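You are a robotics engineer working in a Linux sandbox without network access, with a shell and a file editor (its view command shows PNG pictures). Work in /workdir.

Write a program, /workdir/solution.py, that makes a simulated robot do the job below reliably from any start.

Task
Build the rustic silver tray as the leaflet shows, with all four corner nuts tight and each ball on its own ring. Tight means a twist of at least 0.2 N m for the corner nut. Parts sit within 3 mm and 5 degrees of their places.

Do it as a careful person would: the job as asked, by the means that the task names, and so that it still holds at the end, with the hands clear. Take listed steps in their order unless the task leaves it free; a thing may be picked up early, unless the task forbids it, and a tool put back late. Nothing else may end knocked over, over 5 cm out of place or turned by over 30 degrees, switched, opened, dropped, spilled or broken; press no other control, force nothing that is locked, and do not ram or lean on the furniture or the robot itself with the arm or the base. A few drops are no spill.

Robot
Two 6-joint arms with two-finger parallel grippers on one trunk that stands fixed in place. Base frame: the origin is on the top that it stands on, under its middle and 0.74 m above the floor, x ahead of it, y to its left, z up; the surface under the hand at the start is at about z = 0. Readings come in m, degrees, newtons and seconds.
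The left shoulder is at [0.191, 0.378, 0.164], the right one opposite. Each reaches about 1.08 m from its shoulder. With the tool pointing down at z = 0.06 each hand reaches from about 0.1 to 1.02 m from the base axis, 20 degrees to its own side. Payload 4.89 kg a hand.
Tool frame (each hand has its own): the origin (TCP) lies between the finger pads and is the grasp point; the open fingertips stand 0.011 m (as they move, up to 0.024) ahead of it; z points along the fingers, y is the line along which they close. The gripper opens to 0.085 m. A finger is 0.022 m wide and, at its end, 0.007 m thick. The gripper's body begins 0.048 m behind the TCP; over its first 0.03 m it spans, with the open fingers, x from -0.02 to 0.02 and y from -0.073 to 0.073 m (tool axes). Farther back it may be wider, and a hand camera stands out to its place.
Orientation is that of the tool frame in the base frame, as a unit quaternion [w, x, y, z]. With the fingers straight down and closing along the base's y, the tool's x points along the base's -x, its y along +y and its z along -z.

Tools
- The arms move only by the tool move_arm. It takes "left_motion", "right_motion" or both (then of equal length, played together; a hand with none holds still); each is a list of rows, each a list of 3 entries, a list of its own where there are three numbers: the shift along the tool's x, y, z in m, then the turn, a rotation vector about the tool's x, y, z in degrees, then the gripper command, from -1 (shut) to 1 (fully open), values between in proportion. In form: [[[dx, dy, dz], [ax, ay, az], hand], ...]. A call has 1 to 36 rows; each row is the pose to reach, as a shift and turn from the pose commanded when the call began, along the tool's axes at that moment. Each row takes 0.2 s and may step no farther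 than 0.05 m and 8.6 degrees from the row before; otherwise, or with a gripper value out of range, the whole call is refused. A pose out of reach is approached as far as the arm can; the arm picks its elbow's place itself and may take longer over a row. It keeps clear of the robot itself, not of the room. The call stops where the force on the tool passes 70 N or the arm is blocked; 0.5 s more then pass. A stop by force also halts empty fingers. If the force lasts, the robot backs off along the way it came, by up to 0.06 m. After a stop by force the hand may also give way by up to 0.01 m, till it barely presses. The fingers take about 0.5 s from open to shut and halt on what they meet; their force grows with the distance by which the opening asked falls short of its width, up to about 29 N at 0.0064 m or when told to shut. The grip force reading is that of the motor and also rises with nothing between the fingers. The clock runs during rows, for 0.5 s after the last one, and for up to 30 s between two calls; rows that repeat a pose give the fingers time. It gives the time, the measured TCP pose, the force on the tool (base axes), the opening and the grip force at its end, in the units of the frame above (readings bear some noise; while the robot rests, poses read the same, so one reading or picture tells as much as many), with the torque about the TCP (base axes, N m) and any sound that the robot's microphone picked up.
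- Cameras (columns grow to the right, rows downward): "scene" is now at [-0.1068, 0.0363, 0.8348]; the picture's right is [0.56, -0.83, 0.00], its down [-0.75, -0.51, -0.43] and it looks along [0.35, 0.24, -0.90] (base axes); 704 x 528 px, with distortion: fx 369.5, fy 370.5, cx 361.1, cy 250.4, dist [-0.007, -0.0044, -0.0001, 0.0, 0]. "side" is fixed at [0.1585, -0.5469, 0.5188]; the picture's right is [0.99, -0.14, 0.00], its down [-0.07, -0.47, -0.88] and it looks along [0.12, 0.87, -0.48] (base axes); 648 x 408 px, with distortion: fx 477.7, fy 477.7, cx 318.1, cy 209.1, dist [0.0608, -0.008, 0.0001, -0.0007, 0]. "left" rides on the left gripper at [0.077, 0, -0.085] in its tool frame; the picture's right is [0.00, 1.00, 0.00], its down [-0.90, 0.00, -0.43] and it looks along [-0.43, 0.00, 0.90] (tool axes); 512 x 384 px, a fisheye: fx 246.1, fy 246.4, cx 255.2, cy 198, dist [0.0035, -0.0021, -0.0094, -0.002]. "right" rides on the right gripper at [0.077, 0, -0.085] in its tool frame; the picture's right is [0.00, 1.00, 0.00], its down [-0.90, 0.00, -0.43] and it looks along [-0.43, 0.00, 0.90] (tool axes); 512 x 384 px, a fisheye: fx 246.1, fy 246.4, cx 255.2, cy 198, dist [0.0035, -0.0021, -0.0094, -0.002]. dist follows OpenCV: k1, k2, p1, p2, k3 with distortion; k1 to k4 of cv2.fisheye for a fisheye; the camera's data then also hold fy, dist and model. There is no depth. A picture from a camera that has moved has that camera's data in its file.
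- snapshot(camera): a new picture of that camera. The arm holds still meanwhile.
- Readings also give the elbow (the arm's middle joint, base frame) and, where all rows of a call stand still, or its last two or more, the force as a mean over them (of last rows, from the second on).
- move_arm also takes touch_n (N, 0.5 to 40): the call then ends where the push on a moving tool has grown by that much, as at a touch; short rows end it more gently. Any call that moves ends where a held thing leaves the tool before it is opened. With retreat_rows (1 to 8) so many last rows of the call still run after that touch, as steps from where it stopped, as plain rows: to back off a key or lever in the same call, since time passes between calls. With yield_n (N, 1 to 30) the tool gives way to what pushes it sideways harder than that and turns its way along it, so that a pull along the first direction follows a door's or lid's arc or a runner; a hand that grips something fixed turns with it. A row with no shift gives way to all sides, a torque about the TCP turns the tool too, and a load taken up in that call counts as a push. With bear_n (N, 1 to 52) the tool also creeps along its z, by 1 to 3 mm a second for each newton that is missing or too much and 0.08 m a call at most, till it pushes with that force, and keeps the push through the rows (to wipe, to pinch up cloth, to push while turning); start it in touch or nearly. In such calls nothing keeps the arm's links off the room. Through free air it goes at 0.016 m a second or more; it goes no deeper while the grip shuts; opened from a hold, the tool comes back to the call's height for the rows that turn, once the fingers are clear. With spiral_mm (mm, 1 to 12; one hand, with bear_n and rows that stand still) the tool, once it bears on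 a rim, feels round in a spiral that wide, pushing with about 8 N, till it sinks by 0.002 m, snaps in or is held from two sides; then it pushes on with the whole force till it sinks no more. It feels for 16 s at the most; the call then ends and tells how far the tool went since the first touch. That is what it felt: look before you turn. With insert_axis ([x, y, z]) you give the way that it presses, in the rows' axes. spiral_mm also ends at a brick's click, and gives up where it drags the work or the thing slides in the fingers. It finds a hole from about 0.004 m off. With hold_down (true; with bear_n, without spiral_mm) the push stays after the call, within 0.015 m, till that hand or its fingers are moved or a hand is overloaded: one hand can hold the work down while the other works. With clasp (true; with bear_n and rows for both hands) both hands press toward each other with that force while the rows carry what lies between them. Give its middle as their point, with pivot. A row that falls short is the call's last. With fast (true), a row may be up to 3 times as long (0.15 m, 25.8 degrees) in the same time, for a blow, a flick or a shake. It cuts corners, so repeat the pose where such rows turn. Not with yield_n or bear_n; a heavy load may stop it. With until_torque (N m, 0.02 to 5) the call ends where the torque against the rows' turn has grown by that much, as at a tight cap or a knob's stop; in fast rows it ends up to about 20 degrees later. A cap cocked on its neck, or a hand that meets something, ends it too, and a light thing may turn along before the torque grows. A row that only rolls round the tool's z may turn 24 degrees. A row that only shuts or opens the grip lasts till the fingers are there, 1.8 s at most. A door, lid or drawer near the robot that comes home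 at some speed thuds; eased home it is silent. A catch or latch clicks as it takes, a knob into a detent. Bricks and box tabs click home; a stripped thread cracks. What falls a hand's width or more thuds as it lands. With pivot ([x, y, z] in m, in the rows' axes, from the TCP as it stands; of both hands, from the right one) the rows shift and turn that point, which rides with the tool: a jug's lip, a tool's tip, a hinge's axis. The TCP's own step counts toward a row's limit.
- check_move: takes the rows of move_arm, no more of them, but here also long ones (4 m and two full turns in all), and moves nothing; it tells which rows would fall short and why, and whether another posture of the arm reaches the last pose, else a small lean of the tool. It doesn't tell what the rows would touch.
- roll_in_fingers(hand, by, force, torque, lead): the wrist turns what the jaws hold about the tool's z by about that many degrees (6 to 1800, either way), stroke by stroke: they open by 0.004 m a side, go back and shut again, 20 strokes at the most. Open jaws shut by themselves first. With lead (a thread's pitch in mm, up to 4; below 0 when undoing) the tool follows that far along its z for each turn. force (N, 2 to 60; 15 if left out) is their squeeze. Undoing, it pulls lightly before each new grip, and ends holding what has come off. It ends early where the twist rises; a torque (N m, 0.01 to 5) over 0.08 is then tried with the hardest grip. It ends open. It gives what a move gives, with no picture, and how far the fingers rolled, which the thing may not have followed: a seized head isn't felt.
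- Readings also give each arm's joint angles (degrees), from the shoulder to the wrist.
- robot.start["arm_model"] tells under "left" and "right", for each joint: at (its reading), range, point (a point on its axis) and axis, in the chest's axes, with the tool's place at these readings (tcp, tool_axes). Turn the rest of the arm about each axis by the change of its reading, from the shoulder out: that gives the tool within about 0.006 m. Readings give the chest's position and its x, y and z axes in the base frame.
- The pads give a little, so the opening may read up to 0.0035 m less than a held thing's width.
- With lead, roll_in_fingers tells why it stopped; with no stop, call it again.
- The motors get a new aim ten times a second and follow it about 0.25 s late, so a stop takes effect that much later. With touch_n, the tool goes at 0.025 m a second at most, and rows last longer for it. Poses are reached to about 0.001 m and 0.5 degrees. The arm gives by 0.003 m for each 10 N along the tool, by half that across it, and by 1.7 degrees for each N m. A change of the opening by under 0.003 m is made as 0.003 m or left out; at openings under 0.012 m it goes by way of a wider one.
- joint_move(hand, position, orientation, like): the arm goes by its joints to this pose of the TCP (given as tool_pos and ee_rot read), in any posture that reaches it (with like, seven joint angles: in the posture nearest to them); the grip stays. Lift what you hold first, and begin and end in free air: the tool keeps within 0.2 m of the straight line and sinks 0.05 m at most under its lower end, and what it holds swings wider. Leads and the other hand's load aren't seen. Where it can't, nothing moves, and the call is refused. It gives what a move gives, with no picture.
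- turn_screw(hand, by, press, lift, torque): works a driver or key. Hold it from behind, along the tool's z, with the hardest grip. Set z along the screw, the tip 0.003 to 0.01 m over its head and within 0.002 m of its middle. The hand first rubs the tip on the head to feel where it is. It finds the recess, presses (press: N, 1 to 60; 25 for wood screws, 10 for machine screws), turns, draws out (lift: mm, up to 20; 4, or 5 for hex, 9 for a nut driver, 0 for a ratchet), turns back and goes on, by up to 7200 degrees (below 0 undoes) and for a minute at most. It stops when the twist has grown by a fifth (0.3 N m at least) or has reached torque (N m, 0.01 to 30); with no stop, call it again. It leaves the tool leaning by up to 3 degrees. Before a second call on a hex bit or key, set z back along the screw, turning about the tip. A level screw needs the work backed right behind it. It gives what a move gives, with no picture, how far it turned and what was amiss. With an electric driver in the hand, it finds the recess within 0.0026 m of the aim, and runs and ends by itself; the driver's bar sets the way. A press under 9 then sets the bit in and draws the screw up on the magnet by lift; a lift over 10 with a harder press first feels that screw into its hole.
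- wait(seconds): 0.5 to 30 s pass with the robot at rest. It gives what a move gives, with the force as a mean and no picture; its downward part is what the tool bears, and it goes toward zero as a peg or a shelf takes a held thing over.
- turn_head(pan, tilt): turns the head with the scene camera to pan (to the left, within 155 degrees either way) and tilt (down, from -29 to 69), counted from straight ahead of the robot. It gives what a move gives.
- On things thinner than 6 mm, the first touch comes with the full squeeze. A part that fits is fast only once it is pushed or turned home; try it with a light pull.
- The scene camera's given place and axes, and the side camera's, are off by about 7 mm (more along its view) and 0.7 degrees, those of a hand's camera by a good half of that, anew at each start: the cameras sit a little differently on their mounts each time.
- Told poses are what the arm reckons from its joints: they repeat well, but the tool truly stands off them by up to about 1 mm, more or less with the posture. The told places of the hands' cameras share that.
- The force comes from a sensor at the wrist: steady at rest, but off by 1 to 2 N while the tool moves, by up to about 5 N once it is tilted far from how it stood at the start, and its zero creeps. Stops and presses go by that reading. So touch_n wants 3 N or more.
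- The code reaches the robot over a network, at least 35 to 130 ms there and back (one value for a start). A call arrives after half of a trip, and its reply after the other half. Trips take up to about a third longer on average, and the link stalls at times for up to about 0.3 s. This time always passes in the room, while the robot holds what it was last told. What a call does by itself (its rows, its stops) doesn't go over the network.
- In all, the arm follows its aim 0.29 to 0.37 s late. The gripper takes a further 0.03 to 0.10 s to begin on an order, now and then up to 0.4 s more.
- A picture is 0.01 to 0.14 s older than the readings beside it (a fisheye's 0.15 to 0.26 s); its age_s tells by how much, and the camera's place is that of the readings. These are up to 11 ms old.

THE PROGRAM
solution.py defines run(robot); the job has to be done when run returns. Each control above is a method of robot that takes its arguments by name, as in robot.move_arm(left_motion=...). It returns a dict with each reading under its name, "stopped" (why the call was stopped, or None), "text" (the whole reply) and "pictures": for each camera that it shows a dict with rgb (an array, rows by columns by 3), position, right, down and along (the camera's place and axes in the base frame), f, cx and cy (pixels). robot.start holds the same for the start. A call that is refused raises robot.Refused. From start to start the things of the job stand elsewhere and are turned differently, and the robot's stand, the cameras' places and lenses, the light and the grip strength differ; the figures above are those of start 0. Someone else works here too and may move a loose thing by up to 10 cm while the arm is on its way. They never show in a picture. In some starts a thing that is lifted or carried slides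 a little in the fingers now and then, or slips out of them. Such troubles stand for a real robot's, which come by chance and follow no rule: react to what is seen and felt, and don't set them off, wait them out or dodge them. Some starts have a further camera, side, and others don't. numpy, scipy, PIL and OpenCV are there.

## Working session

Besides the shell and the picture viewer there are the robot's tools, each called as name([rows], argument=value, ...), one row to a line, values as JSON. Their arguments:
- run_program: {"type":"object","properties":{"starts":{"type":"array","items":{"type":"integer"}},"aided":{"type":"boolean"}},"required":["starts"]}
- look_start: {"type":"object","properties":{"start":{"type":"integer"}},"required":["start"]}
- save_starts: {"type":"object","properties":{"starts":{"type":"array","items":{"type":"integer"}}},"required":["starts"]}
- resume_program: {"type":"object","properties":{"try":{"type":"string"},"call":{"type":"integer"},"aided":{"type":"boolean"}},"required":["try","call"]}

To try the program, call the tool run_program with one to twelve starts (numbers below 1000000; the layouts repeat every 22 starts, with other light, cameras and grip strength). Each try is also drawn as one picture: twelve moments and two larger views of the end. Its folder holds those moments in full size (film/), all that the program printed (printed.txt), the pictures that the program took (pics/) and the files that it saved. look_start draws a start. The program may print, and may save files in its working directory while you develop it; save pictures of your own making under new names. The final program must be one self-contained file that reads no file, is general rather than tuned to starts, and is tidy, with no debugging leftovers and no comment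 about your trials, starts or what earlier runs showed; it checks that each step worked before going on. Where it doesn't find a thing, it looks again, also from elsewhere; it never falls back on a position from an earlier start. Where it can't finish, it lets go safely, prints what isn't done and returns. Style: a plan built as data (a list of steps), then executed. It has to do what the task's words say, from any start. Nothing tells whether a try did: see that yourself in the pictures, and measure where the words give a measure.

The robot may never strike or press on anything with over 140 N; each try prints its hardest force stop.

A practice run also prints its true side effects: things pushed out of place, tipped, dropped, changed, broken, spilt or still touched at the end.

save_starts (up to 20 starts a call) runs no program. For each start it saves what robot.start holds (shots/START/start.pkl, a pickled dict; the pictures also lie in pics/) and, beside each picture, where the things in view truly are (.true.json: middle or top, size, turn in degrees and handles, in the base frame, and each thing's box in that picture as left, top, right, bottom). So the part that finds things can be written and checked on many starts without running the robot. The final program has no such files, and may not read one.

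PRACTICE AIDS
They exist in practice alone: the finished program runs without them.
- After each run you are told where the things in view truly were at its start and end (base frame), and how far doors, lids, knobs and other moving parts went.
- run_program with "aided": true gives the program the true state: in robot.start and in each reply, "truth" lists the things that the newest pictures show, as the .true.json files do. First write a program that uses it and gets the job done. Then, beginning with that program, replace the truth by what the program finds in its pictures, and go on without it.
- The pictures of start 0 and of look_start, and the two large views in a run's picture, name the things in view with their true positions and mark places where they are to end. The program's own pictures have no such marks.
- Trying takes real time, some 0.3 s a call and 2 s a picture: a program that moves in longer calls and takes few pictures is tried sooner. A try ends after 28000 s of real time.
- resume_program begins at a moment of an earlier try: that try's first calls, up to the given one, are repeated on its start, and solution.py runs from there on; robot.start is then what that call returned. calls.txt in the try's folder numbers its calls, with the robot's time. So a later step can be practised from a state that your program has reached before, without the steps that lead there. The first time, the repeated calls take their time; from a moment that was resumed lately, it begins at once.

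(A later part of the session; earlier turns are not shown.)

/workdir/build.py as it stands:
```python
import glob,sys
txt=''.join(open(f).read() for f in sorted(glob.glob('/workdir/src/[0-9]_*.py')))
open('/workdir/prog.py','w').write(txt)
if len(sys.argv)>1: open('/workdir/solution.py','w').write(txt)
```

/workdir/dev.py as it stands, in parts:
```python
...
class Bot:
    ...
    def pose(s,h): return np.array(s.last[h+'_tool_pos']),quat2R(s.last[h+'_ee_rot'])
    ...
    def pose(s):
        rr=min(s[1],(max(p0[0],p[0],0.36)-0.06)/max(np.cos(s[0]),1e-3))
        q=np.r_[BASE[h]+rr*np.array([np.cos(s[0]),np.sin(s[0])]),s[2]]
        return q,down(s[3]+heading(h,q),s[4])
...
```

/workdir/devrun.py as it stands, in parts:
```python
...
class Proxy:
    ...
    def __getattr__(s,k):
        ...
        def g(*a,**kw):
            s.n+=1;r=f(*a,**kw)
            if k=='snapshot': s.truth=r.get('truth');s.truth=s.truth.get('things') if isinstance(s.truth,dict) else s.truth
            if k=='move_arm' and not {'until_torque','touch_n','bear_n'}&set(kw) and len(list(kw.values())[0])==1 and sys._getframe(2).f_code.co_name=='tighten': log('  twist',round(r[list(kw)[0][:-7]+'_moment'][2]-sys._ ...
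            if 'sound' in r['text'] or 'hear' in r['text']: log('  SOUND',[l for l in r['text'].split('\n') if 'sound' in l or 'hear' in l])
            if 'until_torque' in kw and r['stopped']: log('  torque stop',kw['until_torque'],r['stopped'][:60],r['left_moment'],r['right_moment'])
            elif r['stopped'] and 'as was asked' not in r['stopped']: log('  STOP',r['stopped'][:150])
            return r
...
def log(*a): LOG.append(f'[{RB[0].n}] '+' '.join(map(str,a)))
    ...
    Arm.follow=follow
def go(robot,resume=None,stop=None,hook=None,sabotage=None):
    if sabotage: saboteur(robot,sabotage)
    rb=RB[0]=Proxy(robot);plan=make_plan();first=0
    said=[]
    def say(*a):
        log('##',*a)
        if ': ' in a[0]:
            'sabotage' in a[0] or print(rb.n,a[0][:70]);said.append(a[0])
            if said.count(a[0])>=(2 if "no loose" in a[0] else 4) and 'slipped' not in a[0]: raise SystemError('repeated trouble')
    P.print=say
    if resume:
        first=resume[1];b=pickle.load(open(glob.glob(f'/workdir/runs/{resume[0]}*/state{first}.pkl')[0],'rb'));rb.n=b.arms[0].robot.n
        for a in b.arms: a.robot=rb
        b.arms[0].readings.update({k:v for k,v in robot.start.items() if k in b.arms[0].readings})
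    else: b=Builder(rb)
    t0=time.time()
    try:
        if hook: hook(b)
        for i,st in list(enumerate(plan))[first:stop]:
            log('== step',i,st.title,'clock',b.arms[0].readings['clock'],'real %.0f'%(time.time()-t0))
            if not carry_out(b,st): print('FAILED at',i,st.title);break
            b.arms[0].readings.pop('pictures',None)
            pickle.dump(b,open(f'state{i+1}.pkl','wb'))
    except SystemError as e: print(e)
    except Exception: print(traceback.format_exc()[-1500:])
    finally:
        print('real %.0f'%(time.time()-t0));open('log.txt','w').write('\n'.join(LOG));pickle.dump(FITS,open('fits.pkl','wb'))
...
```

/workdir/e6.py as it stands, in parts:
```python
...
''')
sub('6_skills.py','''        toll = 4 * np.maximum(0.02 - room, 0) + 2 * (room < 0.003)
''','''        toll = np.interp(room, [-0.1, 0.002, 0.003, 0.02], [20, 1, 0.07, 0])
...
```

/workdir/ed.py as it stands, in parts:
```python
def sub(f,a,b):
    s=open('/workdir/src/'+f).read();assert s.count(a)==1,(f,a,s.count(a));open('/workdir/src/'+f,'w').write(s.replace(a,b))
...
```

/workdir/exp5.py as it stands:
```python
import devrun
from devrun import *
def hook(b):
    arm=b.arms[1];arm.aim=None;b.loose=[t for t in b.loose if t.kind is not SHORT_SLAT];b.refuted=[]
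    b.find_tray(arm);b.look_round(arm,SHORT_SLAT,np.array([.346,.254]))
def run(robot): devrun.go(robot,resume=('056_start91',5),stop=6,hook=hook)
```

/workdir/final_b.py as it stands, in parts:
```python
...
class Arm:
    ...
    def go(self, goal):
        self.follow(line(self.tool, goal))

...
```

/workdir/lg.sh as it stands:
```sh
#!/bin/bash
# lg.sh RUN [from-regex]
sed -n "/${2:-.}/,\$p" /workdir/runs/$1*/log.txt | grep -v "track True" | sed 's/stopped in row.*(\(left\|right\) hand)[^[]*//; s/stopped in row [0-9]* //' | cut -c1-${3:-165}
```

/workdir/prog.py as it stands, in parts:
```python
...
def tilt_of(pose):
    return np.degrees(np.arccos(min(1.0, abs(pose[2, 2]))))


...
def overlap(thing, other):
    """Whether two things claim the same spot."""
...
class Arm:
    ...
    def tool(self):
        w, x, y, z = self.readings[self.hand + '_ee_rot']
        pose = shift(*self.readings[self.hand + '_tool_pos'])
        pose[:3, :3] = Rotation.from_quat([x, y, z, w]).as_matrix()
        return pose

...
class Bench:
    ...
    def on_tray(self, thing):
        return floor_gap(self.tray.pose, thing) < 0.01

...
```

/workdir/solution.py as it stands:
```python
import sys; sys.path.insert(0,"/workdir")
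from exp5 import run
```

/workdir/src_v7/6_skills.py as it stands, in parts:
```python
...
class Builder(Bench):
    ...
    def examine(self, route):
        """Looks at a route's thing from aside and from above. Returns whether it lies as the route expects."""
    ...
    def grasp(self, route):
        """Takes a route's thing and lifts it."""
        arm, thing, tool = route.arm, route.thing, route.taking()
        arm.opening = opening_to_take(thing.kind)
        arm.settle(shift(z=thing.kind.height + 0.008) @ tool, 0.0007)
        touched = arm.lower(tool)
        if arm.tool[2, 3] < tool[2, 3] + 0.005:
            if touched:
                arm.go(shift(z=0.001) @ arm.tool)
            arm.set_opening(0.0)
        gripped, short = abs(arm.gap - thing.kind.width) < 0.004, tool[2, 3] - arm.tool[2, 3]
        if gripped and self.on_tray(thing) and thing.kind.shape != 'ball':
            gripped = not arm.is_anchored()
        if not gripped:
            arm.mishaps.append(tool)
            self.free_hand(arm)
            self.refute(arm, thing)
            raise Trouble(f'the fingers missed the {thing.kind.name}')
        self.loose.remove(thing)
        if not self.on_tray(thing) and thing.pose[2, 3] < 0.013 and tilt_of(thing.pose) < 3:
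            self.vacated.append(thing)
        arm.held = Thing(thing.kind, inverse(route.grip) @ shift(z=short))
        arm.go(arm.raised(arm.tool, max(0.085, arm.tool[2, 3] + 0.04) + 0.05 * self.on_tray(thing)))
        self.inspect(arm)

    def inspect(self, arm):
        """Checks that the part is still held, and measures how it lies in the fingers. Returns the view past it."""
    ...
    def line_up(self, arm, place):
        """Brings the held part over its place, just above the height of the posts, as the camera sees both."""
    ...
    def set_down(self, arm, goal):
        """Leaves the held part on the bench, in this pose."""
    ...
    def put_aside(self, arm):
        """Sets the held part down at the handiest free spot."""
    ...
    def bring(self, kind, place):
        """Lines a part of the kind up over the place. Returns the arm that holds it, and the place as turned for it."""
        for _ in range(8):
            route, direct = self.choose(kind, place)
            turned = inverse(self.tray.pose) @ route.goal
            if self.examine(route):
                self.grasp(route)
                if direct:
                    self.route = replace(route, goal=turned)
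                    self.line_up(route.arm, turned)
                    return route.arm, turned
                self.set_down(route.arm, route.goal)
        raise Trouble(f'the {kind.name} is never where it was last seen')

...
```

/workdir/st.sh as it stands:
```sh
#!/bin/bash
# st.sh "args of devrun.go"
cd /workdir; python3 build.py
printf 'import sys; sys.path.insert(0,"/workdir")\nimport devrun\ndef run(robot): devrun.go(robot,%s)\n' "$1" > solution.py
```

```bash
cd /workdir && python3 build.py 1; ./lg.sh 057 | head -90; ./lg.sh 057 | wc -l
```

```text
[126]   find_tray (369.3,-221.6,0.0 y144.52 t0.0) 0.96
[134]   note long slat(367.7,117.9,9.2 y-0.07 t0.3)0.92 short slat(345.8,253.2,0.5 y-4.47 t1.4)0.84
[134]   looked round short slat [346. 254.] missing False TILTED 
[134] == step 5 layer 2: short slat 2 clock 370.8 real 44
[134] choose short slat right cost 1.12 (345.8,253.2,0.5 y-4.47 t1.4) tool (345.8,253.6,26.2 y-4.47 t0.7) -> (471.1,-294.1,49.7 y54.52 t0.0)
[138]   examine True (345.5,254.2,0.8 y-4.55 t3.0) 0.78
[140]   touch (345.4,253.2,32.0 y-4.47 t1.6) dz 5.4
[150]   note long slat(367.7,117.5,8.8 y-0.06 t0.5)0.93 short slat(345.8,253.2,0.1 y-4.46 t1.1)0.83
[150]   looked round short slat [346. 254.] missing False TILTED 
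[150] ## layer 2: short slat 2: the fingers missed the short slat
[152] choose short slat left cost 1.91 (345.8,253.2,0.1 y-4.46 t1.1) tool (345.7,253.5,25.8 y-4.45 t0.6) -> (471.1,-294.1,49.7 y54.52 t0.0)
[158]   examine True (345.8,252.4,0.5 y-4.70 t3.1) 0.72
[160]   touch (346.1,251.4,32.0 y-4.59 t1.9) dz 5.7
[170]   note long slat(367.3,115.3,8.7 y0.11 t5.8)0.83
[170]   looked round short slat [346. 252.] missing True TILTED 
[170] ## layer 2: short slat 2: the fingers missed the short slat
[180]   note long slat(367.6,114.9,9.7 y0.10 t8.6)0.81
[180]   looked round short slat [420. 226.] missing True TILTED 
[188]   note toppled short slat(333.6,239.5,6.4 y0.33 t14.9)0.56
[188]   looked round short slat [200. 226.] missing False TILTED 
[188]   searched short slat missing False
[188] choose short slat left cost 7.88 (333.6,239.5,6.4 y0.33 t14.9) tool (318.8,245.2,39.9 y0.28 t7.5) RELAY toppled short slat (335.0,356.3,28.3 y-180.00 t45.0)
[200]   note long slat(367.3,115.7,9.0 y0.07 t4.9)0.82
[200]   looked round short slat [334. 239.] missing True TILTED 
[200]   examine False (333.6,239.5,6.4 y0.33 t14.9) 0.56
[208]   note long slat(367.7,115.0,9.5 y0.09 t7.5)0.83
[208]   looked round short slat [420. 226.] missing True TILTED 
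[216]   note toppled short slat(337.3,239.4,10.1 y1.88 t14.0)0.56
[216]   looked round short slat [200. 226.] missing False TILTED 
[216]   searched short slat missing False
[216] choose short slat left cost 7.89 (337.3,239.4,10.1 y1.88 t14.0) tool (326.3,244.1,45.2 y1.14 t9.2) RELAY toppled short slat (335.0,356.3,28.3 y-180.00 t45.0)
[228]   note long slat(367.3,115.2,8.9 y0.07 t6.7)0.80
[228]   looked round short slat [337. 239.] missing True TILTED 
[228]   examine False (337.3,239.4,10.1 y1.88 t14.0) 0.56
[236]   note long slat(367.7,115.3,9.3 y0.10 t6.4)0.82
[236]   looked round short slat [420. 226.] missing True TILTED 
[244]   note toppled short slat(346.8,247.6,-2.9 y-6.55 t11.1)0.69
[244]   looked round short slat [200. 226.] missing False TILTED 
[244]   searched short slat missing False
[244] choose short slat left cost 7.90 (346.8,247.6,-2.9 y-6.55 t11.1) tool (326.1,248.2,28.1 y-6.99 t10.2) RELAY toppled short slat (335.0,356.3,28.3 y-180.00 t45.0
[256]   note long slat(367.5,115.2,8.6 y0.09 t6.7)0.83
[256]   looked round short slat [347. 248.] missing True TILTED 
[256]   examine False (346.8,247.6,-2.9 y-6.55 t11.1) 0.69
[264]   note long slat(367.8,115.5,9.6 y0.09 t5.8)0.80
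[264]   looked round short slat [420. 226.] missing True TILTED 
[272]   note 
[272]   looked round short slat [200. 226.] missing True TILTED 
[280]   note 
[280]   looked round short slat [420. 436.] missing True TILTED 
[288]   note 
[288]   looked round short slat [200. 436.] missing True TILTED 
[296]   note long slat(367.6,25.2,7.9 y0.14 t2.8)0.85 long slat(367.8,118.0,7.7 y0.11 t5.3)0.84
[296]   looked round short slat [420.  16.] missing True TILTED 
[307]   note 
[307]   looked round short slat [200.  16.] missing True TILTED 
[315]   note 
[315]   looked round short slat [ 420. -194.] missing True TILTED 
[326]   note 
[326]   looked round short slat [ 200. -194.] missing True TILTED 
[337]   note 
[337]   looked round short slat [ 369. -222.] missing True TILTED 
[345]   note handle(352.8,-419.0,8.2 y0.03 t2.5)0.71 handle(352.9,-469.3,8.4 y-0.12 t4.1)0.71 cap nut(450.0,-511.7,7.8 y-0.00 t0.0)0.64 cap nut(501.2,-518.7,6.9 y-0.
[345]   looked round short slat [ 420. -404.] missing True TILTED 
[353]   note handle(352.7,-418.7,8.6 y0.03 t0.6)0.77 handle(352.6,-468.9,8.5 y-0.08 t1.7)0.71 short slat(353.5,-457.0,30.7 y-9.23 t16.9)0.60 cap nut(245.5,-523.6,7.2
[353]   looked round short slat [ 200. -404.] missing False TILTED 
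[353]   searched short slat missing False
[353] choose short slat right cost 3.47 (353.5,-457.0,30.7 y-9.23 t16.9) tool (375.0,-460.8,51.0 y-8.99 t16.8) -> (479.8,-281.9,49.7 y54.52 t0.0)
[365]   note handle(352.7,-468.5,7.9 y-0.12 t0.2)0.74 handle(352.8,-418.2,8.1 y0.02 t1.0)0.73 ring(421.8,-579.7,7.8 y-0.00 t0.0)0.79 ring(275.5,-579.7,7.8 y-0.00 t0.
[365]   looked round short slat [ 354. -457.] missing True TILTED 
[365]   examine False (353.5,-457.0,30.7 y-9.23 t16.9) 0.60
[375]   note long slat(367.7,115.4,9.8 y0.09 t6.0)0.80
[375]   looked round short slat [420. 226.] missing True TILTED 
[383]   note 
[383]   looked round short slat [200. 226.] missing True TILTED 
[391]   note 
[391]   looked round short slat [420. 436.] missing True TILTED 
[399]   note 
[399]   looked round short slat [200. 436.] missing True TILTED 
[407]   note long slat(367.7,25.3,8.2 y0.15 t2.6)0.85 long slat(367.6,117.8,8.2 y0.09 t5.2)0.84
[407]   looked round short slat [420.  16.] missing True TILTED 
[418]   note toppled cap nut(242.4,25.0,0.0 y-0.00 t0.0)0.46
[418]   looked round short slat [200.  16.] missing True TILTED 
[426]   note 
[426]   looked round short slat [ 420. -194.] missing True TILTED 
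[437]   note 
[437]   looked round short slat [ 200. -194.] missing True TILTED 
[448]   note 
[448]   looked round short slat [ 369. -222.] missing True TILTED 
[456]   note handle(352.7,-418.8,8.6 y0.03 t1.6)0.72 handle(352.7,-468.0,8.2 y-0.10 t2.3)0.70 cap nut(449.9,-511.6,7.8 y-0.00 t0.0)0.64 cap nut(500.9,-518.7,7.5 y-0.
[456]   looked round short slat [ 420. -404.] missing True TILTED 
144
```

```bash
cd /workdir
python3 - <<'E'
import glob,re
for f in sorted(glob.glob('runs/0[345]*/log.txt')):
    L=open(f).read().split('\n')
    for i,l in enumerate(L):
        if 'fingers missed' in l:
            t=[x for x in L[max(0,i-5):i] if ' touch ' in x]
            if t: print(f.split('/')[1],t[-1].split('dz')[1],l.split('missed the')[1],end=' | ')
E
python3 - <<'E'
from ed import *
sub('6_skills.py','''        """Takes a route's thing and lifts it."""
''','''        """Takes a route's thing and lifts it. Returns whether it lies deep enough in the fingers to be worked with.

        Beside a mat, one finger comes down on the mat, and only the top of a part can be pinched.
        """
''')
sub('6_skills.py','''        if arm.tool[2, 3] < tool[2, 3] + 0.005:
            if touched:''','''        deep = arm.tool[2, 3] < tool[2, 3] + 0.0045
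        if arm.tool[2, 3] < tool[2, 3] + MAT_TOP:
            if touched:''')
sub('6_skills.py','''        if not self.on_tray(thing) and thing.pose[2, 3] < 0.013 and tilt_of(thing.pose) < 3:
            self.vacated.append(thing)''','''        if not deep:
            self.vacated = [other for other in self.vacated if not overlap(other, thing)]
        elif not self.on_tray(thing) and thing.pose[2, 3] < 0.013 and tilt_of(thing.pose) < 3:
            self.vacated.append(thing)''')
sub('6_skills.py','''+ 0.05 * self.on_tray(thing)))
        self.inspect(arm)
''','''+ 0.05 * self.on_tray(thing)))
        self.inspect(arm)
        return deep
''')
sub('6_skills.py','''            if self.examine(route):
                self.grasp(route)
                if direct:
                    self.route = replace(route, goal=turned)
                    self.line_up(route.arm, turned)
                    return route.arm, turned
                self.set_down(route.arm, route.goal)
''','''            if not self.examine(route):
                continue
            deep = self.grasp(route)
            if direct and deep:
                self.route = replace(route, goal=turned)
                self.line_up(route.arm, turned)
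                return route.arm, turned
            if direct:
                self.put_aside(route.arm)
            else:
                self.set_down(route.arm, route.goal)
''')
E
grep -n "grasp\|vacated" src/*.py
```

```text
032_start27  5.5  ring | 032_start33  21.8  cap nut on its side | 032_start33  7.0  cap nut | 035_start30  27.7  cap nut | 035_start30  23.9  cap nut | 035_start30  25.5  cap nut | 035_start30  21.5  cap nut | 035_start37  9.2  long slat | 035_start47  8.2  long slat | 039_start59  11.3  handle | 046_start73  7.8  long slat | 046_start76  9.0  long slat | 052_start79  7.7  short slat | 057_start91  5.4  short slat | 057_start91  5.7  short slat | 057_start91  5.7  short slat | 057_start91  6.3  short slat | src/6_skills.py:17:        self.vacated = []
src/6_skills.py:113:        vacated = [level(thing.pose, thing.pose[2, 3]) for thing in self.vacated if thing.kind.length >= kind.length]
src/6_skills.py:115:        for spot in vacated + bare:
src/6_skills.py:145:            self.search(kind, (self.fallen or [self.tray, *self.vacated][-1]).pose)
src/6_skills.py:220:    def grasp(self, route):
src/6_skills.py:244:            self.vacated = [other for other in self.vacated if not overlap(other, thing)]
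src/6_skills.py:246:            self.vacated.append(thing)
src/6_skills.py:338:            deep = self.grasp(route)
```

```bash
cd /workdir && python3 - <<'E'
from ed import *
sub('6_skills.py','''        deep = arm.tool[2, 3] < tool[2, 3] + 0.0045
''','')
sub('6_skills.py','''        self.loose.remove(thing)
        if not deep:''','''        self.loose.remove(thing)
        deep = thing.kind.height + short > 0.0075
        if not deep:''')
E
sed -n 220,252p src/6_skills.py; sed -i 's/said.count(a\[0\])>=(2 if "no loose" in a\[0\] else 4)/said.count(a[0])>=(LIMIT[0] or (2 if "no loose" in a[0] else 4))/; s/^LOG=\[\];/LIMIT=[0];LOG=[];/' devrun.py; sed -i 's/^def run(robot): devrun.go/def run(robot): LIMIT[0]=1;devrun.go/' exp5.py; python3 build.py; printf 'import sys; sys.path.insert(0,"/workdir")\nfrom exp5 import run\n' > solution.py
```

```text
    def grasp(self, route):
        """Takes a route's thing and lifts it. Returns whether it lies deep enough in the fingers to be worked with.

        Beside a mat, one finger comes down on the mat, and only the top of a part can be pinched.
        """
        arm, thing, tool = route.arm, route.thing, route.taking()
        arm.opening = opening_to_take(thing.kind)
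        arm.settle(shift(z=thing.kind.height + 0.008) @ tool, 0.0007)
        touched = arm.lower(tool)
        if arm.tool[2, 3] < tool[2, 3] + MAT_TOP:
            if touched:
                arm.go(shift(z=0.001) @ arm.tool)
            arm.set_opening(0.0)
        gripped, short = abs(arm.gap - thing.kind.width) < 0.004, tool[2, 3] - arm.tool[2, 3]
        if gripped and self.on_tray(thing) and thing.kind.shape != 'ball':
            gripped = not arm.is_anchored()
        if not gripped:
            arm.mishaps.append(tool)
            self.free_hand(arm)
            self.refute(arm, thing)
            raise Trouble(f'the fingers missed the {thing.kind.name}')
        self.loose.remove(thing)
        deep = thing.kind.height + short > 0.0075
        if not deep:
            self.vacated = [other for other in self.vacated if not overlap(other, thing)]
        elif not self.on_tray(thing) and thing.pose[2, 3] < 0.013 and tilt_of(thing.pose) < 3:
            self.vacated.append(thing)
        arm.held = Thing(thing.kind, inverse(route.grip) @ shift(z=short))
        arm.go(arm.raised(arm.tool, max(0.085, arm.tool[2, 3] + 0.04) + 0.05 * self.on_tray(thing)))
        self.inspect(arm)
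        return deep

    def inspect(self, arm):
```

resume_program(try="055_start91", call=141, aided=false)

```text
start 91: the program ran to its end; ended at 464 s after 47 calls; force stops 0; side effects: none; picture: runs/058_start91/film.png
truly, at the start (base frame, m): plank floor middle [0.308, -0.23, 0.035], turned -159.0 degrees; long slat middle [0.368, -0.02, 0.014], turned 0.0 degrees; long slat middle [0.368, 0.026, 0.014], turned 0.0 degrees; long slat middle [0.368, 0.072, 0.014], turned 0.0 degrees; long slat middle [0.368, 0.118, 0.014], turned 0.0 degrees; short slat middle [0.353, 0.164, 0.014], turned 0.0 degrees; short slat middle [0.348, 0.247, 0.012], turned 161.0 degrees; tray handle middle [0.353, -0.418, 0.03], turned 0.0 degrees; tray handle middle [0.353, -0.468, 0.03], turned 0.0 degrees; ball ring middle [0.276, -0.579, 0.016], turned -90.0 degrees; white plastered ball middle [0.258, -0.643, 0.033], turned -90.0 degrees; ball ring middle [0.349, -0.579, 0.016], turned -90.0 degrees; large silver ball middle [0.331, -0.643, 0.039], turned -90.0 degrees; ball ring middle [0.422, -0.579, 0.016], turned -90.0 degrees; small silver ball middle [0.404, -0.643, 0.029], turned -90.0 degrees; ball ring middle [0.495, -0.579, 0.016], turned -90.0 degrees
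truly, at the end (base frame, m): plank floor middle [0.37, -0.221, 0.035], turned 145.0 degrees; long slat middle [0.327, -0.282, 0.018], turned -36.0 degrees; long slat middle [0.368, 0.026, 0.014], turned 0.0 degrees; long slat middle [0.414, -0.161, 0.018], turned -35.0 degrees; long slat middle [0.368, 0.118, 0.014], turned 0.0 degrees; short slat middle [0.268, -0.149, 0.03], turned -125.0 degrees; short slat middle [0.472, -0.294, 0.03], turned -125.0 degrees; tray handle middle [0.353, -0.418, 0.03], turned 0.0 degrees; tray handle middle [0.353, -0.468, 0.03], turned 0.0 degrees; ball ring middle [0.276, -0.579, 0.016], turned -90.0 degrees; white plastered ball middle [0.258, -0.643, 0.033], turned -90.0 degrees; ball ring middle [0.349, -0.579, 0.016], turned -90.0 degrees; large silver ball middle [0.331, -0.643, 0.039], turned -90.0 degrees; ball ring middle [0.422, -0.579, 0.016], turned -90.0 degrees; small silver ball middle [0.404, -0.643, 0.029], turned -90.0 degrees; ball ring middle [0.495, -0.579, 0.016], turned -90.0 degrees
real 76
```

```bash
cd /workdir && python3 build.py 1; ./lg.sh 058 | head -60
```

```text
[126]   find_tray (369.4,-221.3,0.0 y144.50 t0.0) 0.95
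[134]   note long slat(367.7,117.9,9.2 y-0.07 t0.3)0.92 short slat(345.8,253.2,0.4 y-4.51 t1.8)0.85
[134]   looked round short slat [346. 254.] missing False TILTED 
[134] == step 5 layer 2: short slat 2 clock 370.7 real 37
[134] choose short slat right cost 1.12 (345.8,253.2,0.4 y-4.51 t1.8) tool (345.8,253.7,26.1 y-4.51 t0.9) -> (471.2,-293.9,49.7 y54.50 t0.0)
[138]   examine True (345.7,254.0,0.9 y-4.57 t2.3) 0.80
[140]   touch (345.9,253.3,31.8 y-4.81 t1.2) dz 5.2
[144]   held [ 0.4  -0.03 32.15 -0.    0.   -0.13] 0.77 gap 0.0221 
[144]   carry 0.13
[146]   touch (348.6,247.4,40.7 y-19.81 t0.5) dz 7.3
[148] choose short slat right cost 1.15 (348.5,247.4,8.5 y160.32 t0.5) tool (348.3,247.5,34.3 y-19.68 t0.5) -> (471.2,-293.9,49.7 y54.50 t0.0)
[152]   examine True (349.1,248.4,7.2 y161.59 t2.3) 0.80
[157]   held [-0.31  0.32 26.27 -0.   -0.    0.03] 0.58 gap 0.0229 
[157]   carry 0.13
[159]   held [-0.31  0.32 26.27 -0.   -0.    0.03] 0.58 gap 0.0225 
[161]   held [-0.31  0.32 26.27 -0.   -0.    0.03] 0.58 gap 0.0225 
[161]   misfit 0.57 line_up 0.58 [-0.28  0.4  52.03  0.15 -0.21  0.08]
[163]   bear held z 40.6 grip 28.8 F[-0.1  0.3  0.2] M[-0.02 -0.05  0.  ] gap 0.0225
[164]   touch (471.9,-294.1,51.9 y54.62 t0.1) dz 4.6
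[164]   slip_on True held z 25.6 grip 29.1 F[-0.3  0.3  0.1] M[-0.02 -0.05  0.01] gap 0.0221
[171]   misfit 0.60 sighted 0.64 [-0.2  -0.35  0.86 -0.    0.23  0.17]
[171]   sighted True z 24.9 t0.2 0.64
[171] ## done: layer 2: short slat 2
```

```bash
cd /workdir
python3 - <<'E'
s=open('devrun.py').read()
if 'DEADLINE' not in s:
    s=s.replace("            s.n+=1;r=f(*a,**kw)\n","            if time.time()>DEADLINE[0]: raise SystemError('out of real time')\n            s.n+=1;r=f(*a,**kw)\n")
    s=s.replace("LIMIT=[0];","LIMIT=[0];DEADLINE=[1e18];")
    s=s.replace("def go(robot,resume=None,stop=None,hook=None,sabotage=None):\n","def go(robot,resume=None,stop=None,hook=None,sabotage=None,minutes=None):\n    if minutes: DEADLINE[0]=time.time()+60*minutes\n")
    open('devrun.py','w').write(s)
E
cp solution.py final_c.py; nproc; ./st.sh "stop=10,minutes=32,sabotage=dict(slat=.4,when=[.85,.1,.05],seed=5)"; cat solution.py
```

```text
2
import sys; sys.path.insert(0,"/workdir")
import devrun
def run(robot): devrun.go(robot,stop=10,minutes=32,sabotage=dict(slat=.4,when=[.85,.1,.05],seed=5))
```

run_program(starts=[91,105,88,89,94,103,104,99,96,102], aided=true)

```text
start 91: the program ran to its end; ended at 786 s after 334 calls; force stops 0; side effects: none; picture: runs/059_start91/film.png
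truly, at the start (base frame, m): plank floor middle [0.308, -0.23, 0.035], turned -159.0 degrees; long slat middle [0.368, -0.02, 0.014], turned 0.0 degrees; long slat middle [0.368, 0.026, 0.014], turned 0.0 degrees; long slat middle [0.368, 0.072, 0.014], turned 0.0 degrees; long slat middle [0.368, 0.118, 0.014], turned 0.0 degrees; short slat middle [0.353, 0.164, 0.014], turned 0.0 degrees; short slat middle [0.348, 0.247, 0.012], turned 161.0 degrees; tray handle middle [0.353, -0.418, 0.03], turned 0.0 degrees; tray handle middle [0.353, -0.468, 0.03], turned 0.0 degrees; ball ring middle [0.276, -0.579, 0.016], turned -90.0 degrees; white plastered ball middle [0.258, -0.643, 0.033], turned -90.0 degrees; ball ring middle [0.349, -0.579, 0.016], turned -90.0 degrees; large silver ball middle [0.331, -0.643, 0.039], turned -90.0 degrees; ball ring middle [0.422, -0.579, 0.016], turned -90.0 degrees; small silver ball middle [0.404, -0.643, 0.029], turned -90.0 degrees; ball ring middle [0.495, -0.579, 0.016], turned -90.0 degrees
truly, at the end (base frame, m): plank floor middle [0.37, -0.214, 0.035], turned 143.0 degrees; long slat middle [0.325, -0.274, 0.018], turned 143.0 degrees; long slat middle [0.415, -0.154, 0.018], turned -36.0 degrees; long slat middle [0.326, -0.274, 0.042], turned -37.0 degrees; long slat middle [0.415, -0.155, 0.042], turned -36.0 degrees; short slat middle [0.27, -0.14, 0.03], turned -127.0 degrees; short slat middle [0.47, -0.288, 0.03], turned -126.0 degrees; tray handle middle [0.27, -0.14, 0.07], turned 53.0 degrees; tray handle middle [0.47, -0.289, 0.07], turned 53.0 degrees; ball ring middle [0.276, -0.579, 0.016], turned -90.0 degrees; white plastered ball middle [0.258, -0.643, 0.033], turned -90.0 degrees; ball ring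 middle [0.349, -0.579, 0.016], turned -90.0 degrees; large silver ball middle [0.331, -0.643, 0.039], turned -90.0 degrees; ball ring middle [0.422, -0.579, 0.016], turned -90.0 degrees; small silver ball middle [0.404, -0.643, 0.029], turned -90.0 degrees; ball ring middle [0.495, -0.579, 0.016], turned -90.0 degrees
59 layer 1: long slat 1: the right arm did not get to [ 0.34 -0.02  0.09]
real 1588

start 105: the program ran to its end; ended at 869 s after 338 calls; force stops 0; side effects: none; picture: runs/059_start105/film.png
truly, at the start (base frame, m): plank floor middle [0.312, 0.328, 0.035], turned -92.0 degrees; long slat middle [0.318, 0.53, 0.014], turned 0.0 degrees; long slat middle [0.318, 0.576, 0.014], turned 0.0 degrees; long slat middle [0.318, 0.622, 0.014], turned 0.0 degrees; long slat middle [0.318, 0.668, 0.014], turned 0.0 degrees; short slat middle [0.303, 0.714, 0.014], turned 0.0 degrees; short slat middle [0.356, 0.801, 0.012], turned 150.0 degrees; tray handle middle [0.303, 0.132, 0.03], turned 0.0 degrees; tray handle middle [0.303, 0.082, 0.03], turned 0.0 degrees; ball ring middle [0.226, -0.029, 0.016], turned -90.0 degrees; white plastered ball middle [0.208, -0.093, 0.033], turned -90.0 degrees; ball ring middle [0.299, -0.029, 0.016], turned -90.0 degrees; large silver ball middle [0.281, -0.093, 0.039], turned -90.0 degrees; ball ring middle [0.372, -0.029, 0.016], turned -90.0 degrees; small silver ball middle [0.354, -0.093, 0.029], turned -90.0 degrees; ball ring middle [0.434, -0.006, 0.016], turned 165.0 degrees
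truly, at the end (base frame, m): plank floor middle [0.383, 0.329, 0.035], turned -92.0 degrees; long slat middle [0.458, 0.327, 0.018], turned 89.0 degrees; long slat middle [0.308, 0.332, 0.018], turned 88.0 degrees; long slat middle [0.458, 0.328, 0.042], turned -91.0 degrees; long slat middle [0.308, 0.332, 0.042], turned 88.0 degrees; short slat middle [0.386, 0.454, 0.03], turned 179.0 degrees; short slat middle [0.38, 0.205, 0.03], turned 178.0 degrees; tray handle middle [0.38, 0.205, 0.07], turned 179.0 degrees; tray handle middle [0.386, 0.454, 0.07], turned 179.0 degrees; ball ring middle [0.226, -0.029, 0.016], turned -90.0 degrees; white plastered ball middle [0.208, -0.093, 0.033], turned -90.0 degrees; ball ring middle [0.299, -0.029, 0.016], turned -90.0 degrees; large silver ball middle [0.281, -0.093, 0.039], turned -90.0 degrees; ball ring middle [0.372, -0.029, 0.016], turned -90.0 degrees; small silver ball middle [0.354, -0.093, 0.029], turned -90.0 degrees; ball ring middle [0.434, -0.006, 0.016], turned 165.0 degrees
real 1868

start 88: the program ran to its end; ended at 789 s after 299 calls; force stops 0; side effects: none; picture: runs/059_start88/film.png
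truly, at the start (base frame, m): plank floor middle [0.296, 0.332, 0.035], turned -89.0 degrees; long slat middle [0.318, 0.53, 0.014], turned 0.0 degrees; long slat middle [0.318, 0.576, 0.014], turned 0.0 degrees; long slat middle [0.318, 0.622, 0.014], turned 0.0 degrees; long slat middle [0.318, 0.668, 0.014], turned 0.0 degrees; short slat middle [0.303, 0.714, 0.014], turned 0.0 degrees; short slat middle [0.353, 0.778, 0.014], turned 174.0 degrees; tray handle middle [0.303, 0.132, 0.03], turned 0.0 degrees; tray handle middle [0.303, 0.082, 0.03], turned 0.0 degrees; ball ring middle [0.177, -0.024, 0.016], turned 119.0 degrees; white plastered ball middle [0.208, -0.093, 0.033], turned -90.0 degrees; ball ring middle [0.299, -0.029, 0.016], turned -90.0 degrees; large silver ball middle [0.281, -0.093, 0.039], turned -90.0 degrees; ball ring middle [0.372, -0.029, 0.016], turned -90.0 degrees; small silver ball middle [0.354, -0.093, 0.029], turned -90.0 degrees; ball ring middle [0.445, -0.029, 0.016], turned -90.0 degrees
truly, at the end (base frame, m): plank floor middle [0.367, 0.336, 0.035], turned -94.0 degrees; long slat middle [0.441, 0.33, 0.018], turned 86.0 degrees; long slat middle [0.292, 0.342, 0.018], turned -94.0 degrees; long slat middle [0.317, 0.622, 0.014], turned 0.0 degrees; long slat middle [0.442, 0.331, 0.042], turned -94.0 degrees; short slat middle [0.357, 0.211, 0.03], turned -4.0 degrees; short slat middle [0.376, 0.461, 0.03], turned -4.0 degrees; tray handle middle [0.303, 0.132, 0.03], turned 0.0 degrees; tray handle middle [0.303, 0.082, 0.03], turned 0.0 degrees; ball ring middle [0.177, -0.024, 0.016], turned 119.0 degrees; white plastered ball middle [0.208, -0.093, 0.033], turned -90.0 degrees; ball ring middle [0.299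, -0.029, 0.016], turned -90.0 degrees; large silver ball middle [0.281, -0.093, 0.039], turned -90.0 degrees; ball ring middle [0.372, -0.029, 0.016], turned -90.0 degrees; small silver ball middle [0.354, -0.093, 0.029], turned -90.0 degrees; ball ring middle [0.445, -0.029, 0.016], turned -90.0 degrees
118 layer 1: long slat 2: the left arm did not get to [0.27 0.67 0.09]: st
out of real time
real 1929

start 89: the program ran to its end; ended at 968 s after 398 calls; force stops 0; side effects: none; picture: runs/059_start89/film.png
truly, at the start (base frame, m): plank floor middle [0.322, 0.319, 0.035], turned -8.0 degrees; long slat middle [0.318, 0.53, 0.014], turned 0.0 degrees; long slat middle [0.318, 0.576, 0.014], turned 0.0 degrees; long slat middle [0.318, 0.622, 0.014], turned 0.0 degrees; long slat middle [0.318, 0.668, 0.014], turned 0.0 degrees; short slat middle [0.303, 0.714, 0.014], turned 0.0 degrees; short slat middle [0.277, 0.775, 0.014], turned -173.0 degrees; tray handle middle [0.303, 0.132, 0.03], turned 0.0 degrees; tray handle middle [0.303, 0.082, 0.03], turned 0.0 degrees; ball ring middle [0.226, -0.029, 0.016], turned -90.0 degrees; white plastered ball middle [0.208, -0.093, 0.033], turned -90.0 degrees; ball ring middle [0.299, -0.029, 0.016], turned -90.0 degrees; large silver ball middle [0.281, -0.093, 0.039], turned -90.0 degrees; ball ring middle [0.372, -0.029, 0.016], turned -90.0 degrees; small silver ball middle [0.354, -0.093, 0.029], turned -90.0 degrees; ball ring middle [0.445, -0.029, 0.016], turned -90.0 degrees
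truly, at the end (base frame, m): plank floor middle [0.378, 0.335, 0.035], turned 74.0 degrees; long slat middle [0.306, 0.355, 0.018], turned 74.0 degrees; long slat middle [0.45, 0.314, 0.018], turned 74.0 degrees; long slat middle [0.306, 0.355, 0.042], turned 74.0 degrees; long slat middle [0.45, 0.314, 0.042], turned 74.0 degrees; short slat middle [0.344, 0.214, 0.03], turned 164.0 degrees; short slat middle [0.413, 0.455, 0.03], turned -16.0 degrees; tray handle middle [0.412, 0.455, 0.07], turned 164.0 degrees; tray handle middle [0.303, 0.082, 0.03], turned 0.0 degrees; ball ring middle [0.226, -0.029, 0.016], turned -90.0 degrees; white plastered ball middle [0.208, -0.093, 0.033], turned -90.0 degrees; ball ring middle [0.299, -0.029, 0.016], turned -90.0 degrees; large silver ball middle [0.281, -0.093, 0.039], turned -90.0 degrees; ball ring middle [0.372, -0.029, 0.016], turned -90.0 degrees; small silver ball middle [0.354, -0.093, 0.029], turned -90.0 degrees; ball ring middle [0.445, -0.029, 0.016], turned -90.0 degrees
out of real time
real 1920

start 94: the program ran to its end; ended at 902 s after 372 calls; force stops 0; side effects: none; picture: runs/059_start94/film.png
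truly, at the start (base frame, m): plank floor middle [0.281, 0.35, 0.035], turned -17.0 degrees; long slat middle [0.318, 0.53, 0.014], turned 0.0 degrees; long slat middle [0.318, 0.576, 0.014], turned 0.0 degrees; long slat middle [0.318, 0.622, 0.014], turned 0.0 degrees; long slat middle [0.318, 0.668, 0.014], turned 0.0 degrees; short slat middle [0.303, 0.714, 0.014], turned 0.0 degrees; short slat middle [0.26, 0.78, 0.014], turned -21.0 degrees; tray handle middle [0.303, 0.132, 0.03], turned 0.0 degrees; tray handle middle [0.378, 0.093, 0.03], turned -1.0 degrees; ball ring middle [0.179, -0.023, 0.016], turned 91.0 degrees; white plastered ball middle [0.208, -0.093, 0.033], turned -90.0 degrees; ball ring middle [0.299, -0.029, 0.016], turned -90.0 degrees; large silver ball middle [0.281, -0.093, 0.039], turned -90.0 degrees; ball ring middle [0.372, -0.029, 0.016], turned -90.0 degrees; small silver ball middle [0.354, -0.093, 0.029], turned -90.0 degrees; ball ring middle [0.445, -0.029, 0.016], turned -90.0 degrees
truly, at the end (base frame, m): plank floor middle [0.369, 0.323, 0.035], turned -92.0 degrees; long slat middle [0.294, 0.326, 0.042], turned -92.0 degrees; long slat middle [0.444, 0.32, 0.042], turned -92.0 degrees; long slat middle [0.444, 0.321, 0.018], turned 88.0 degrees; long slat middle [0.294, 0.326, 0.018], turned 88.0 degrees; short slat middle [0.373, 0.447, 0.03], turned -2.0 degrees; short slat middle [0.365, 0.198, 0.03], turned -2.0 degrees; tray handle middle [0.373, 0.447, 0.07], turned 178.0 degrees; tray handle middle [0.366, 0.199, 0.07], turned -2.0 degrees; ball ring middle [0.179, -0.023, 0.016], turned 91.0 degrees; white plastered ball middle [0.208, -0.093, 0.033], turned -90.0 degrees; ball ring middle [0.299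, -0.029, 0.016], turned -90.0 degrees; large silver ball middle [0.281, -0.093, 0.039], turned -90.0 degrees; ball ring middle [0.372, -0.029, 0.016], turned -90.0 degrees; small silver ball middle [0.354, -0.093, 0.029], turned -90.0 degrees; ball ring middle [0.445, -0.029, 0.016], turned -90.0 degrees
real 1720

start 103: the program ran to its end; ended at 971 s after 380 calls; force stops 0; side effects: none; picture: runs/059_start103/film.png
truly, at the start (base frame, m): plank floor middle [0.305, -0.3, 0.035], turned 169.0 degrees; long slat middle [0.368, -0.12, 0.014], turned 0.0 degrees; long slat middle [0.368, -0.074, 0.014], turned 0.0 degrees; long slat middle [0.368, -0.028, 0.014], turned 0.0 degrees; long slat middle [0.368, 0.018, 0.014], turned 0.0 degrees; short slat middle [0.353, 0.064, 0.014], turned 0.0 degrees; short slat middle [0.353, 0.11, 0.014], turned 0.0 degrees; tray handle middle [0.352, -0.48, 0.028], turned 165.0 degrees; tray handle middle [0.353, -0.568, 0.03], turned 0.0 degrees; ball ring middle [0.276, -0.679, 0.016], turned -90.0 degrees; white plastered ball middle [0.258, -0.743, 0.033], turned -90.0 degrees; ball ring middle [0.349, -0.679, 0.016], turned -90.0 degrees; large silver ball middle [0.331, -0.743, 0.039], turned -90.0 degrees; ball ring middle [0.422, -0.679, 0.016], turned -90.0 degrees; small silver ball middle [0.404, -0.743, 0.029], turned -90.0 degrees; ball ring middle [0.495, -0.679, 0.016], turned -90.0 degrees
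truly, at the end (base frame, m): plank floor middle [0.373, -0.27, 0.035], turned 176.0 degrees; long slat middle [0.368, -0.345, 0.018], turned -4.0 degrees; long slat middle [0.379, -0.195, 0.018], turned 175.0 degrees; long slat middle [0.38, -0.195, 0.042], turned -4.0 degrees; long slat middle [0.368, -0.344, 0.042], turned -4.0 degrees; short slat middle [0.498, -0.279, 0.03], turned -94.0 degrees; short slat middle [0.249, -0.26, 0.03], turned 85.0 degrees; tray handle middle [0.249, -0.26, 0.07], turned 86.0 degrees; tray handle middle [0.498, -0.28, 0.07], turned -94.0 degrees; ball ring middle [0.276, -0.679, 0.016], turned -90.0 degrees; white plastered ball middle [0.258, -0.743, 0.033], turned -90.0 degrees; ball ring middle [0.349, -0.679, 0.016], turned -90.0 degrees; large silver ball middle [0.331, -0.743, 0.039], turned -90.0 degrees; ball ring middle [0.422, -0.679, 0.016], turned -90.0 degrees; small silver ball middle [0.404, -0.743, 0.029], turned -90.0 degrees; ball ring middle [0.495, -0.679, 0.016], turned -90.0 degrees
real 1848

start 104: the program ran to its end; ended at 972 s after 390 calls; force stops 0; side effects: none; picture: runs/059_start104/film.png
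truly, at the start (base frame, m): plank floor middle [0.299, 0.356, 0.035], turned 10.0 degrees; long slat middle [0.318, 0.53, 0.014], turned 0.0 degrees; long slat middle [0.318, 0.576, 0.014], turned 0.0 degrees; long slat middle [0.318, 0.622, 0.014], turned 0.0 degrees; long slat middle [0.318, 0.668, 0.014], turned 0.0 degrees; short slat middle [0.303, 0.714, 0.014], turned 0.0 degrees; short slat middle [0.298, 0.787, 0.014], turned -166.0 degrees; tray handle middle [0.303, 0.132, 0.03], turned 0.0 degrees; tray handle middle [0.303, 0.082, 0.03], turned 0.0 degrees; ball ring middle [0.226, -0.029, 0.016], turned -90.0 degrees; white plastered ball middle [0.208, -0.093, 0.033], turned -90.0 degrees; ball ring middle [0.299, -0.029, 0.016], turned -90.0 degrees; large silver ball middle [0.281, -0.093, 0.039], turned -90.0 degrees; ball ring middle [0.372, -0.029, 0.016], turned -90.0 degrees; small silver ball middle [0.365, -0.125, 0.028], turned -115.0 degrees; ball ring middle [0.445, -0.029, 0.016], turned -90.0 degrees
truly, at the end (base frame, m): plank floor middle [0.385, 0.342, 0.035], turned 85.0 degrees; long slat middle [0.31, 0.348, 0.018], turned -95.0 degrees; long slat middle [0.46, 0.335, 0.042], turned 84.0 degrees; long slat middle [0.31, 0.349, 0.042], turned -95.0 degrees; long slat middle [0.46, 0.335, 0.018], turned 85.0 degrees; short slat middle [0.397, 0.466, 0.03], turned -5.0 degrees; short slat middle [0.373, 0.218, 0.03], turned -5.0 degrees; tray handle middle [0.397, 0.466, 0.082], turned -5.0 degrees; tray handle middle [0.303, 0.082, 0.03], turned 0.0 degrees; ball ring middle [0.226, -0.029, 0.016], turned -90.0 degrees; white plastered ball middle [0.208, -0.093, 0.033], turned -90.0 degrees; ball ring middle [0.299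, -0.029, 0.016], turned -90.0 degrees; large silver ball middle [0.281, -0.093, 0.039], turned -90.0 degrees; ball ring middle [0.372, -0.029, 0.016], turned -90.0 degrees; small silver ball middle [0.365, -0.125, 0.028], turned -115.0 degrees; ball ring middle [0.445, -0.029, 0.016], turned -90.0 degrees
out of real time
real 1953

start 99: the program ran to its end; ended at 629 s after 287 calls; force stops 0; side effects: none; picture: runs/059_start99/film.png
truly, at the start (base frame, m): plank floor middle [0.294, -0.221, 0.035], turned 102.0 degrees; long slat middle [0.368, -0.02, 0.014], turned 0.0 degrees; long slat middle [0.368, 0.026, 0.014], turned 0.0 degrees; long slat middle [0.368, 0.072, 0.014], turned 0.0 degrees; long slat middle [0.368, 0.118, 0.014], turned 0.0 degrees; short slat middle [0.353, 0.164, 0.014], turned 0.0 degrees; short slat middle [0.353, 0.21, 0.014], turned 0.0 degrees; tray handle middle [0.353, -0.418, 0.03], turned 0.0 degrees; tray handle middle [0.353, -0.468, 0.03], turned 0.0 degrees; ball ring middle [0.276, -0.579, 0.016], turned -90.0 degrees; white plastered ball middle [0.258, -0.643, 0.033], turned -90.0 degrees; ball ring middle [0.336, -0.57, 0.016], turned -118.0 degrees; large silver ball middle [0.331, -0.643, 0.039], turned -90.0 degrees; ball ring middle [0.422, -0.579, 0.016], turned -90.0 degrees; small silver ball middle [0.404, -0.643, 0.029], turned -90.0 degrees; ball ring middle [0.495, -0.579, 0.016], turned -90.0 degrees
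truly, at the end (base frame, m): plank floor middle [0.382, -0.22, 0.035], turned 102.0 degrees; long slat middle [0.309, -0.236, 0.018], turned -78.0 degrees; long slat middle [0.456, -0.205, 0.018], turned 102.0 degrees; long slat middle [0.309, -0.236, 0.042], turned -78.0 degrees; long slat middle [0.455, -0.205, 0.042], turned -78.0 degrees; short slat middle [0.408, -0.343, 0.03], turned 12.0 degrees; short slat middle [0.357, -0.098, 0.03], turned 12.0 degrees; tray handle middle [0.357, -0.098, 0.07], turned 12.0 degrees; tray handle middle [0.408, -0.343, 0.07], turned 12.0 degrees; ball ring middle [0.276, -0.579, 0.016], turned -90.0 degrees; white plastered ball middle [0.258, -0.643, 0.033], turned -90.0 degrees; ball ring middle [0.336, -0.57, 0.016], turned -118.0 degrees; large silver ball middle [0.331, -0.643, 0.039], turned -90.0 degrees; ball ring middle [0.422, -0.579, 0.016], turned -90.0 degrees; small silver ball middle [0.404, -0.643, 0.029], turned -90.0 degrees; ball ring middle [0.495, -0.579, 0.016], turned -90.0 degrees
real 1113

start 96: the program ran to its end; ended at 1035 s after 405 calls; force stops 0; side effects: none; picture: runs/059_start96/film.png
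truly, at the start (base frame, m): plank floor middle [0.311, -0.226, 0.035], turned -163.0 degrees; long slat middle [0.368, -0.024, 0.014], turned 1.0 degrees; long slat middle [0.367, 0.022, 0.014], turned 1.0 degrees; long slat middle [0.366, 0.068, 0.014], turned 1.0 degrees; long slat middle [0.365, 0.114, 0.014], turned 1.0 degrees; short slat middle [0.349, 0.16, 0.014], turned 1.0 degrees; short slat middle [0.349, 0.206, 0.014], turned 1.0 degrees; tray handle middle [0.353, -0.418, 0.03], turned 0.0 degrees; tray handle middle [0.353, -0.468, 0.03], turned 0.0 degrees; ball ring middle [0.227, -0.559, 0.016], turned -90.0 degrees; white plastered ball middle [0.258, -0.643, 0.033], turned -90.0 degrees; ball ring middle [0.489, -0.472, 0.016], turned 83.0 degrees; large silver ball middle [0.331, -0.643, 0.039], turned -90.0 degrees; ball ring middle [0.422, -0.579, 0.016], turned -90.0 degrees; small silver ball middle [0.404, -0.643, 0.029], turned -90.0 degrees; ball ring middle [0.495, -0.579, 0.016], turned -90.0 degrees
truly, at the end (base frame, m): plank floor middle [0.366, -0.217, 0.035], turned 155.0 degrees; long slat middle [0.334, -0.285, 0.018], turned 155.0 degrees; long slat middle [0.398, -0.149, 0.042], turned -25.0 degrees; long slat middle [0.399, -0.149, 0.018], turned -25.0 degrees; long slat middle [0.335, -0.285, 0.042], turned -25.0 degrees; short slat middle [0.253, -0.163, 0.03], turned 65.0 degrees; short slat middle [0.479, -0.27, 0.03], turned 65.0 degrees; tray handle middle [0.48, -0.269, 0.07], turned 65.0 degrees; tray handle middle [0.254, -0.164, 0.07], turned 65.0 degrees; ball ring middle [0.227, -0.559, 0.016], turned -90.0 degrees; white plastered ball middle [0.258, -0.643, 0.033], turned -90.0 degrees; ball ring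 middle [0.489, -0.472, 0.016], turned 83.0 degrees; large silver ball middle [0.331, -0.643, 0.039], turned -90.0 degrees; ball ring middle [0.422, -0.579, 0.016], turned -90.0 degrees; small silver ball middle [0.404, -0.643, 0.029], turned -90.0 degrees; ball ring middle [0.495, -0.579, 0.016], turned -90.0 degrees
real 1842

start 102: the program ran to its end; ended at 745 s after 277 calls; force stops 1, the hardest at 70 N; side effects: none; picture: runs/059_start102/film.png
truly, at the start (base frame, m): plank floor middle [0.309, 0.328, 0.035], turned -90.0 degrees; long slat middle [0.315, 0.524, 0.014], turned 3.0 degrees; long slat middle [0.312, 0.57, 0.014], turned 3.0 degrees; long slat middle [0.309, 0.616, 0.014], turned 3.0 degrees; long slat middle [0.307, 0.662, 0.014], turned 3.0 degrees; short slat middle [0.289, 0.707, 0.014], turned 3.0 degrees; short slat middle [0.286, 0.753, 0.014], turned 3.0 degrees; tray handle middle [0.303, 0.132, 0.03], turned 0.0 degrees; tray handle middle [0.303, 0.082, 0.03], turned 0.0 degrees; ball ring middle [0.173, -0.019, 0.016], turned -47.0 degrees; white plastered ball middle [0.208, -0.093, 0.033], turned -90.0 degrees; ball ring middle [0.25, -0.033, 0.016], turned -89.0 degrees; large silver ball middle [0.281, -0.093, 0.039], turned -90.0 degrees; ball ring middle [0.372, -0.029, 0.016], turned -90.0 degrees; small silver ball middle [0.354, -0.093, 0.029], turned -90.0 degrees; ball ring middle [0.442, -0.002, 0.016], turned -122.0 degrees
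truly, at the end (base frame, m): plank floor middle [0.367, 0.329, 0.035], turned -90.0 degrees; long slat middle [0.315, 0.523, 0.014], turned 4.0 degrees; long slat middle [0.439, 0.328, 0.072], turned -89.0 degrees; long slat middle [0.292, 0.33, 0.018], turned 90.0 degrees; long slat middle [0.442, 0.328, 0.018], turned -90.0 degrees; short slat middle [0.367, 0.454, 0.03], turned 180.0 degrees; short slat middle [0.366, 0.204, 0.03], turned 0.0 degrees; tray handle middle [0.303, 0.132, 0.03], turned 0.0 degrees; tray handle middle [0.303, 0.082, 0.03], turned 0.0 degrees; ball ring middle [0.173, -0.019, 0.016], turned -47.0 degrees; white plastered ball middle [0.208, -0.093, 0.033], turned -90.0 degrees; ball ring middle [0.25, -0.033, 0.016], turned -89.0 degrees; large silver ball middle [0.281, -0.093, 0.039], turned -90.0 degrees; ball ring middle [0.372, -0.029, 0.016], turned -90.0 degrees; small silver ball middle [0.354, -0.093, 0.029], turned -90.0 degrees; ball ring middle [0.442, -0.002, 0.016], turned -122.0 degrees
out of real time
real 1926
```

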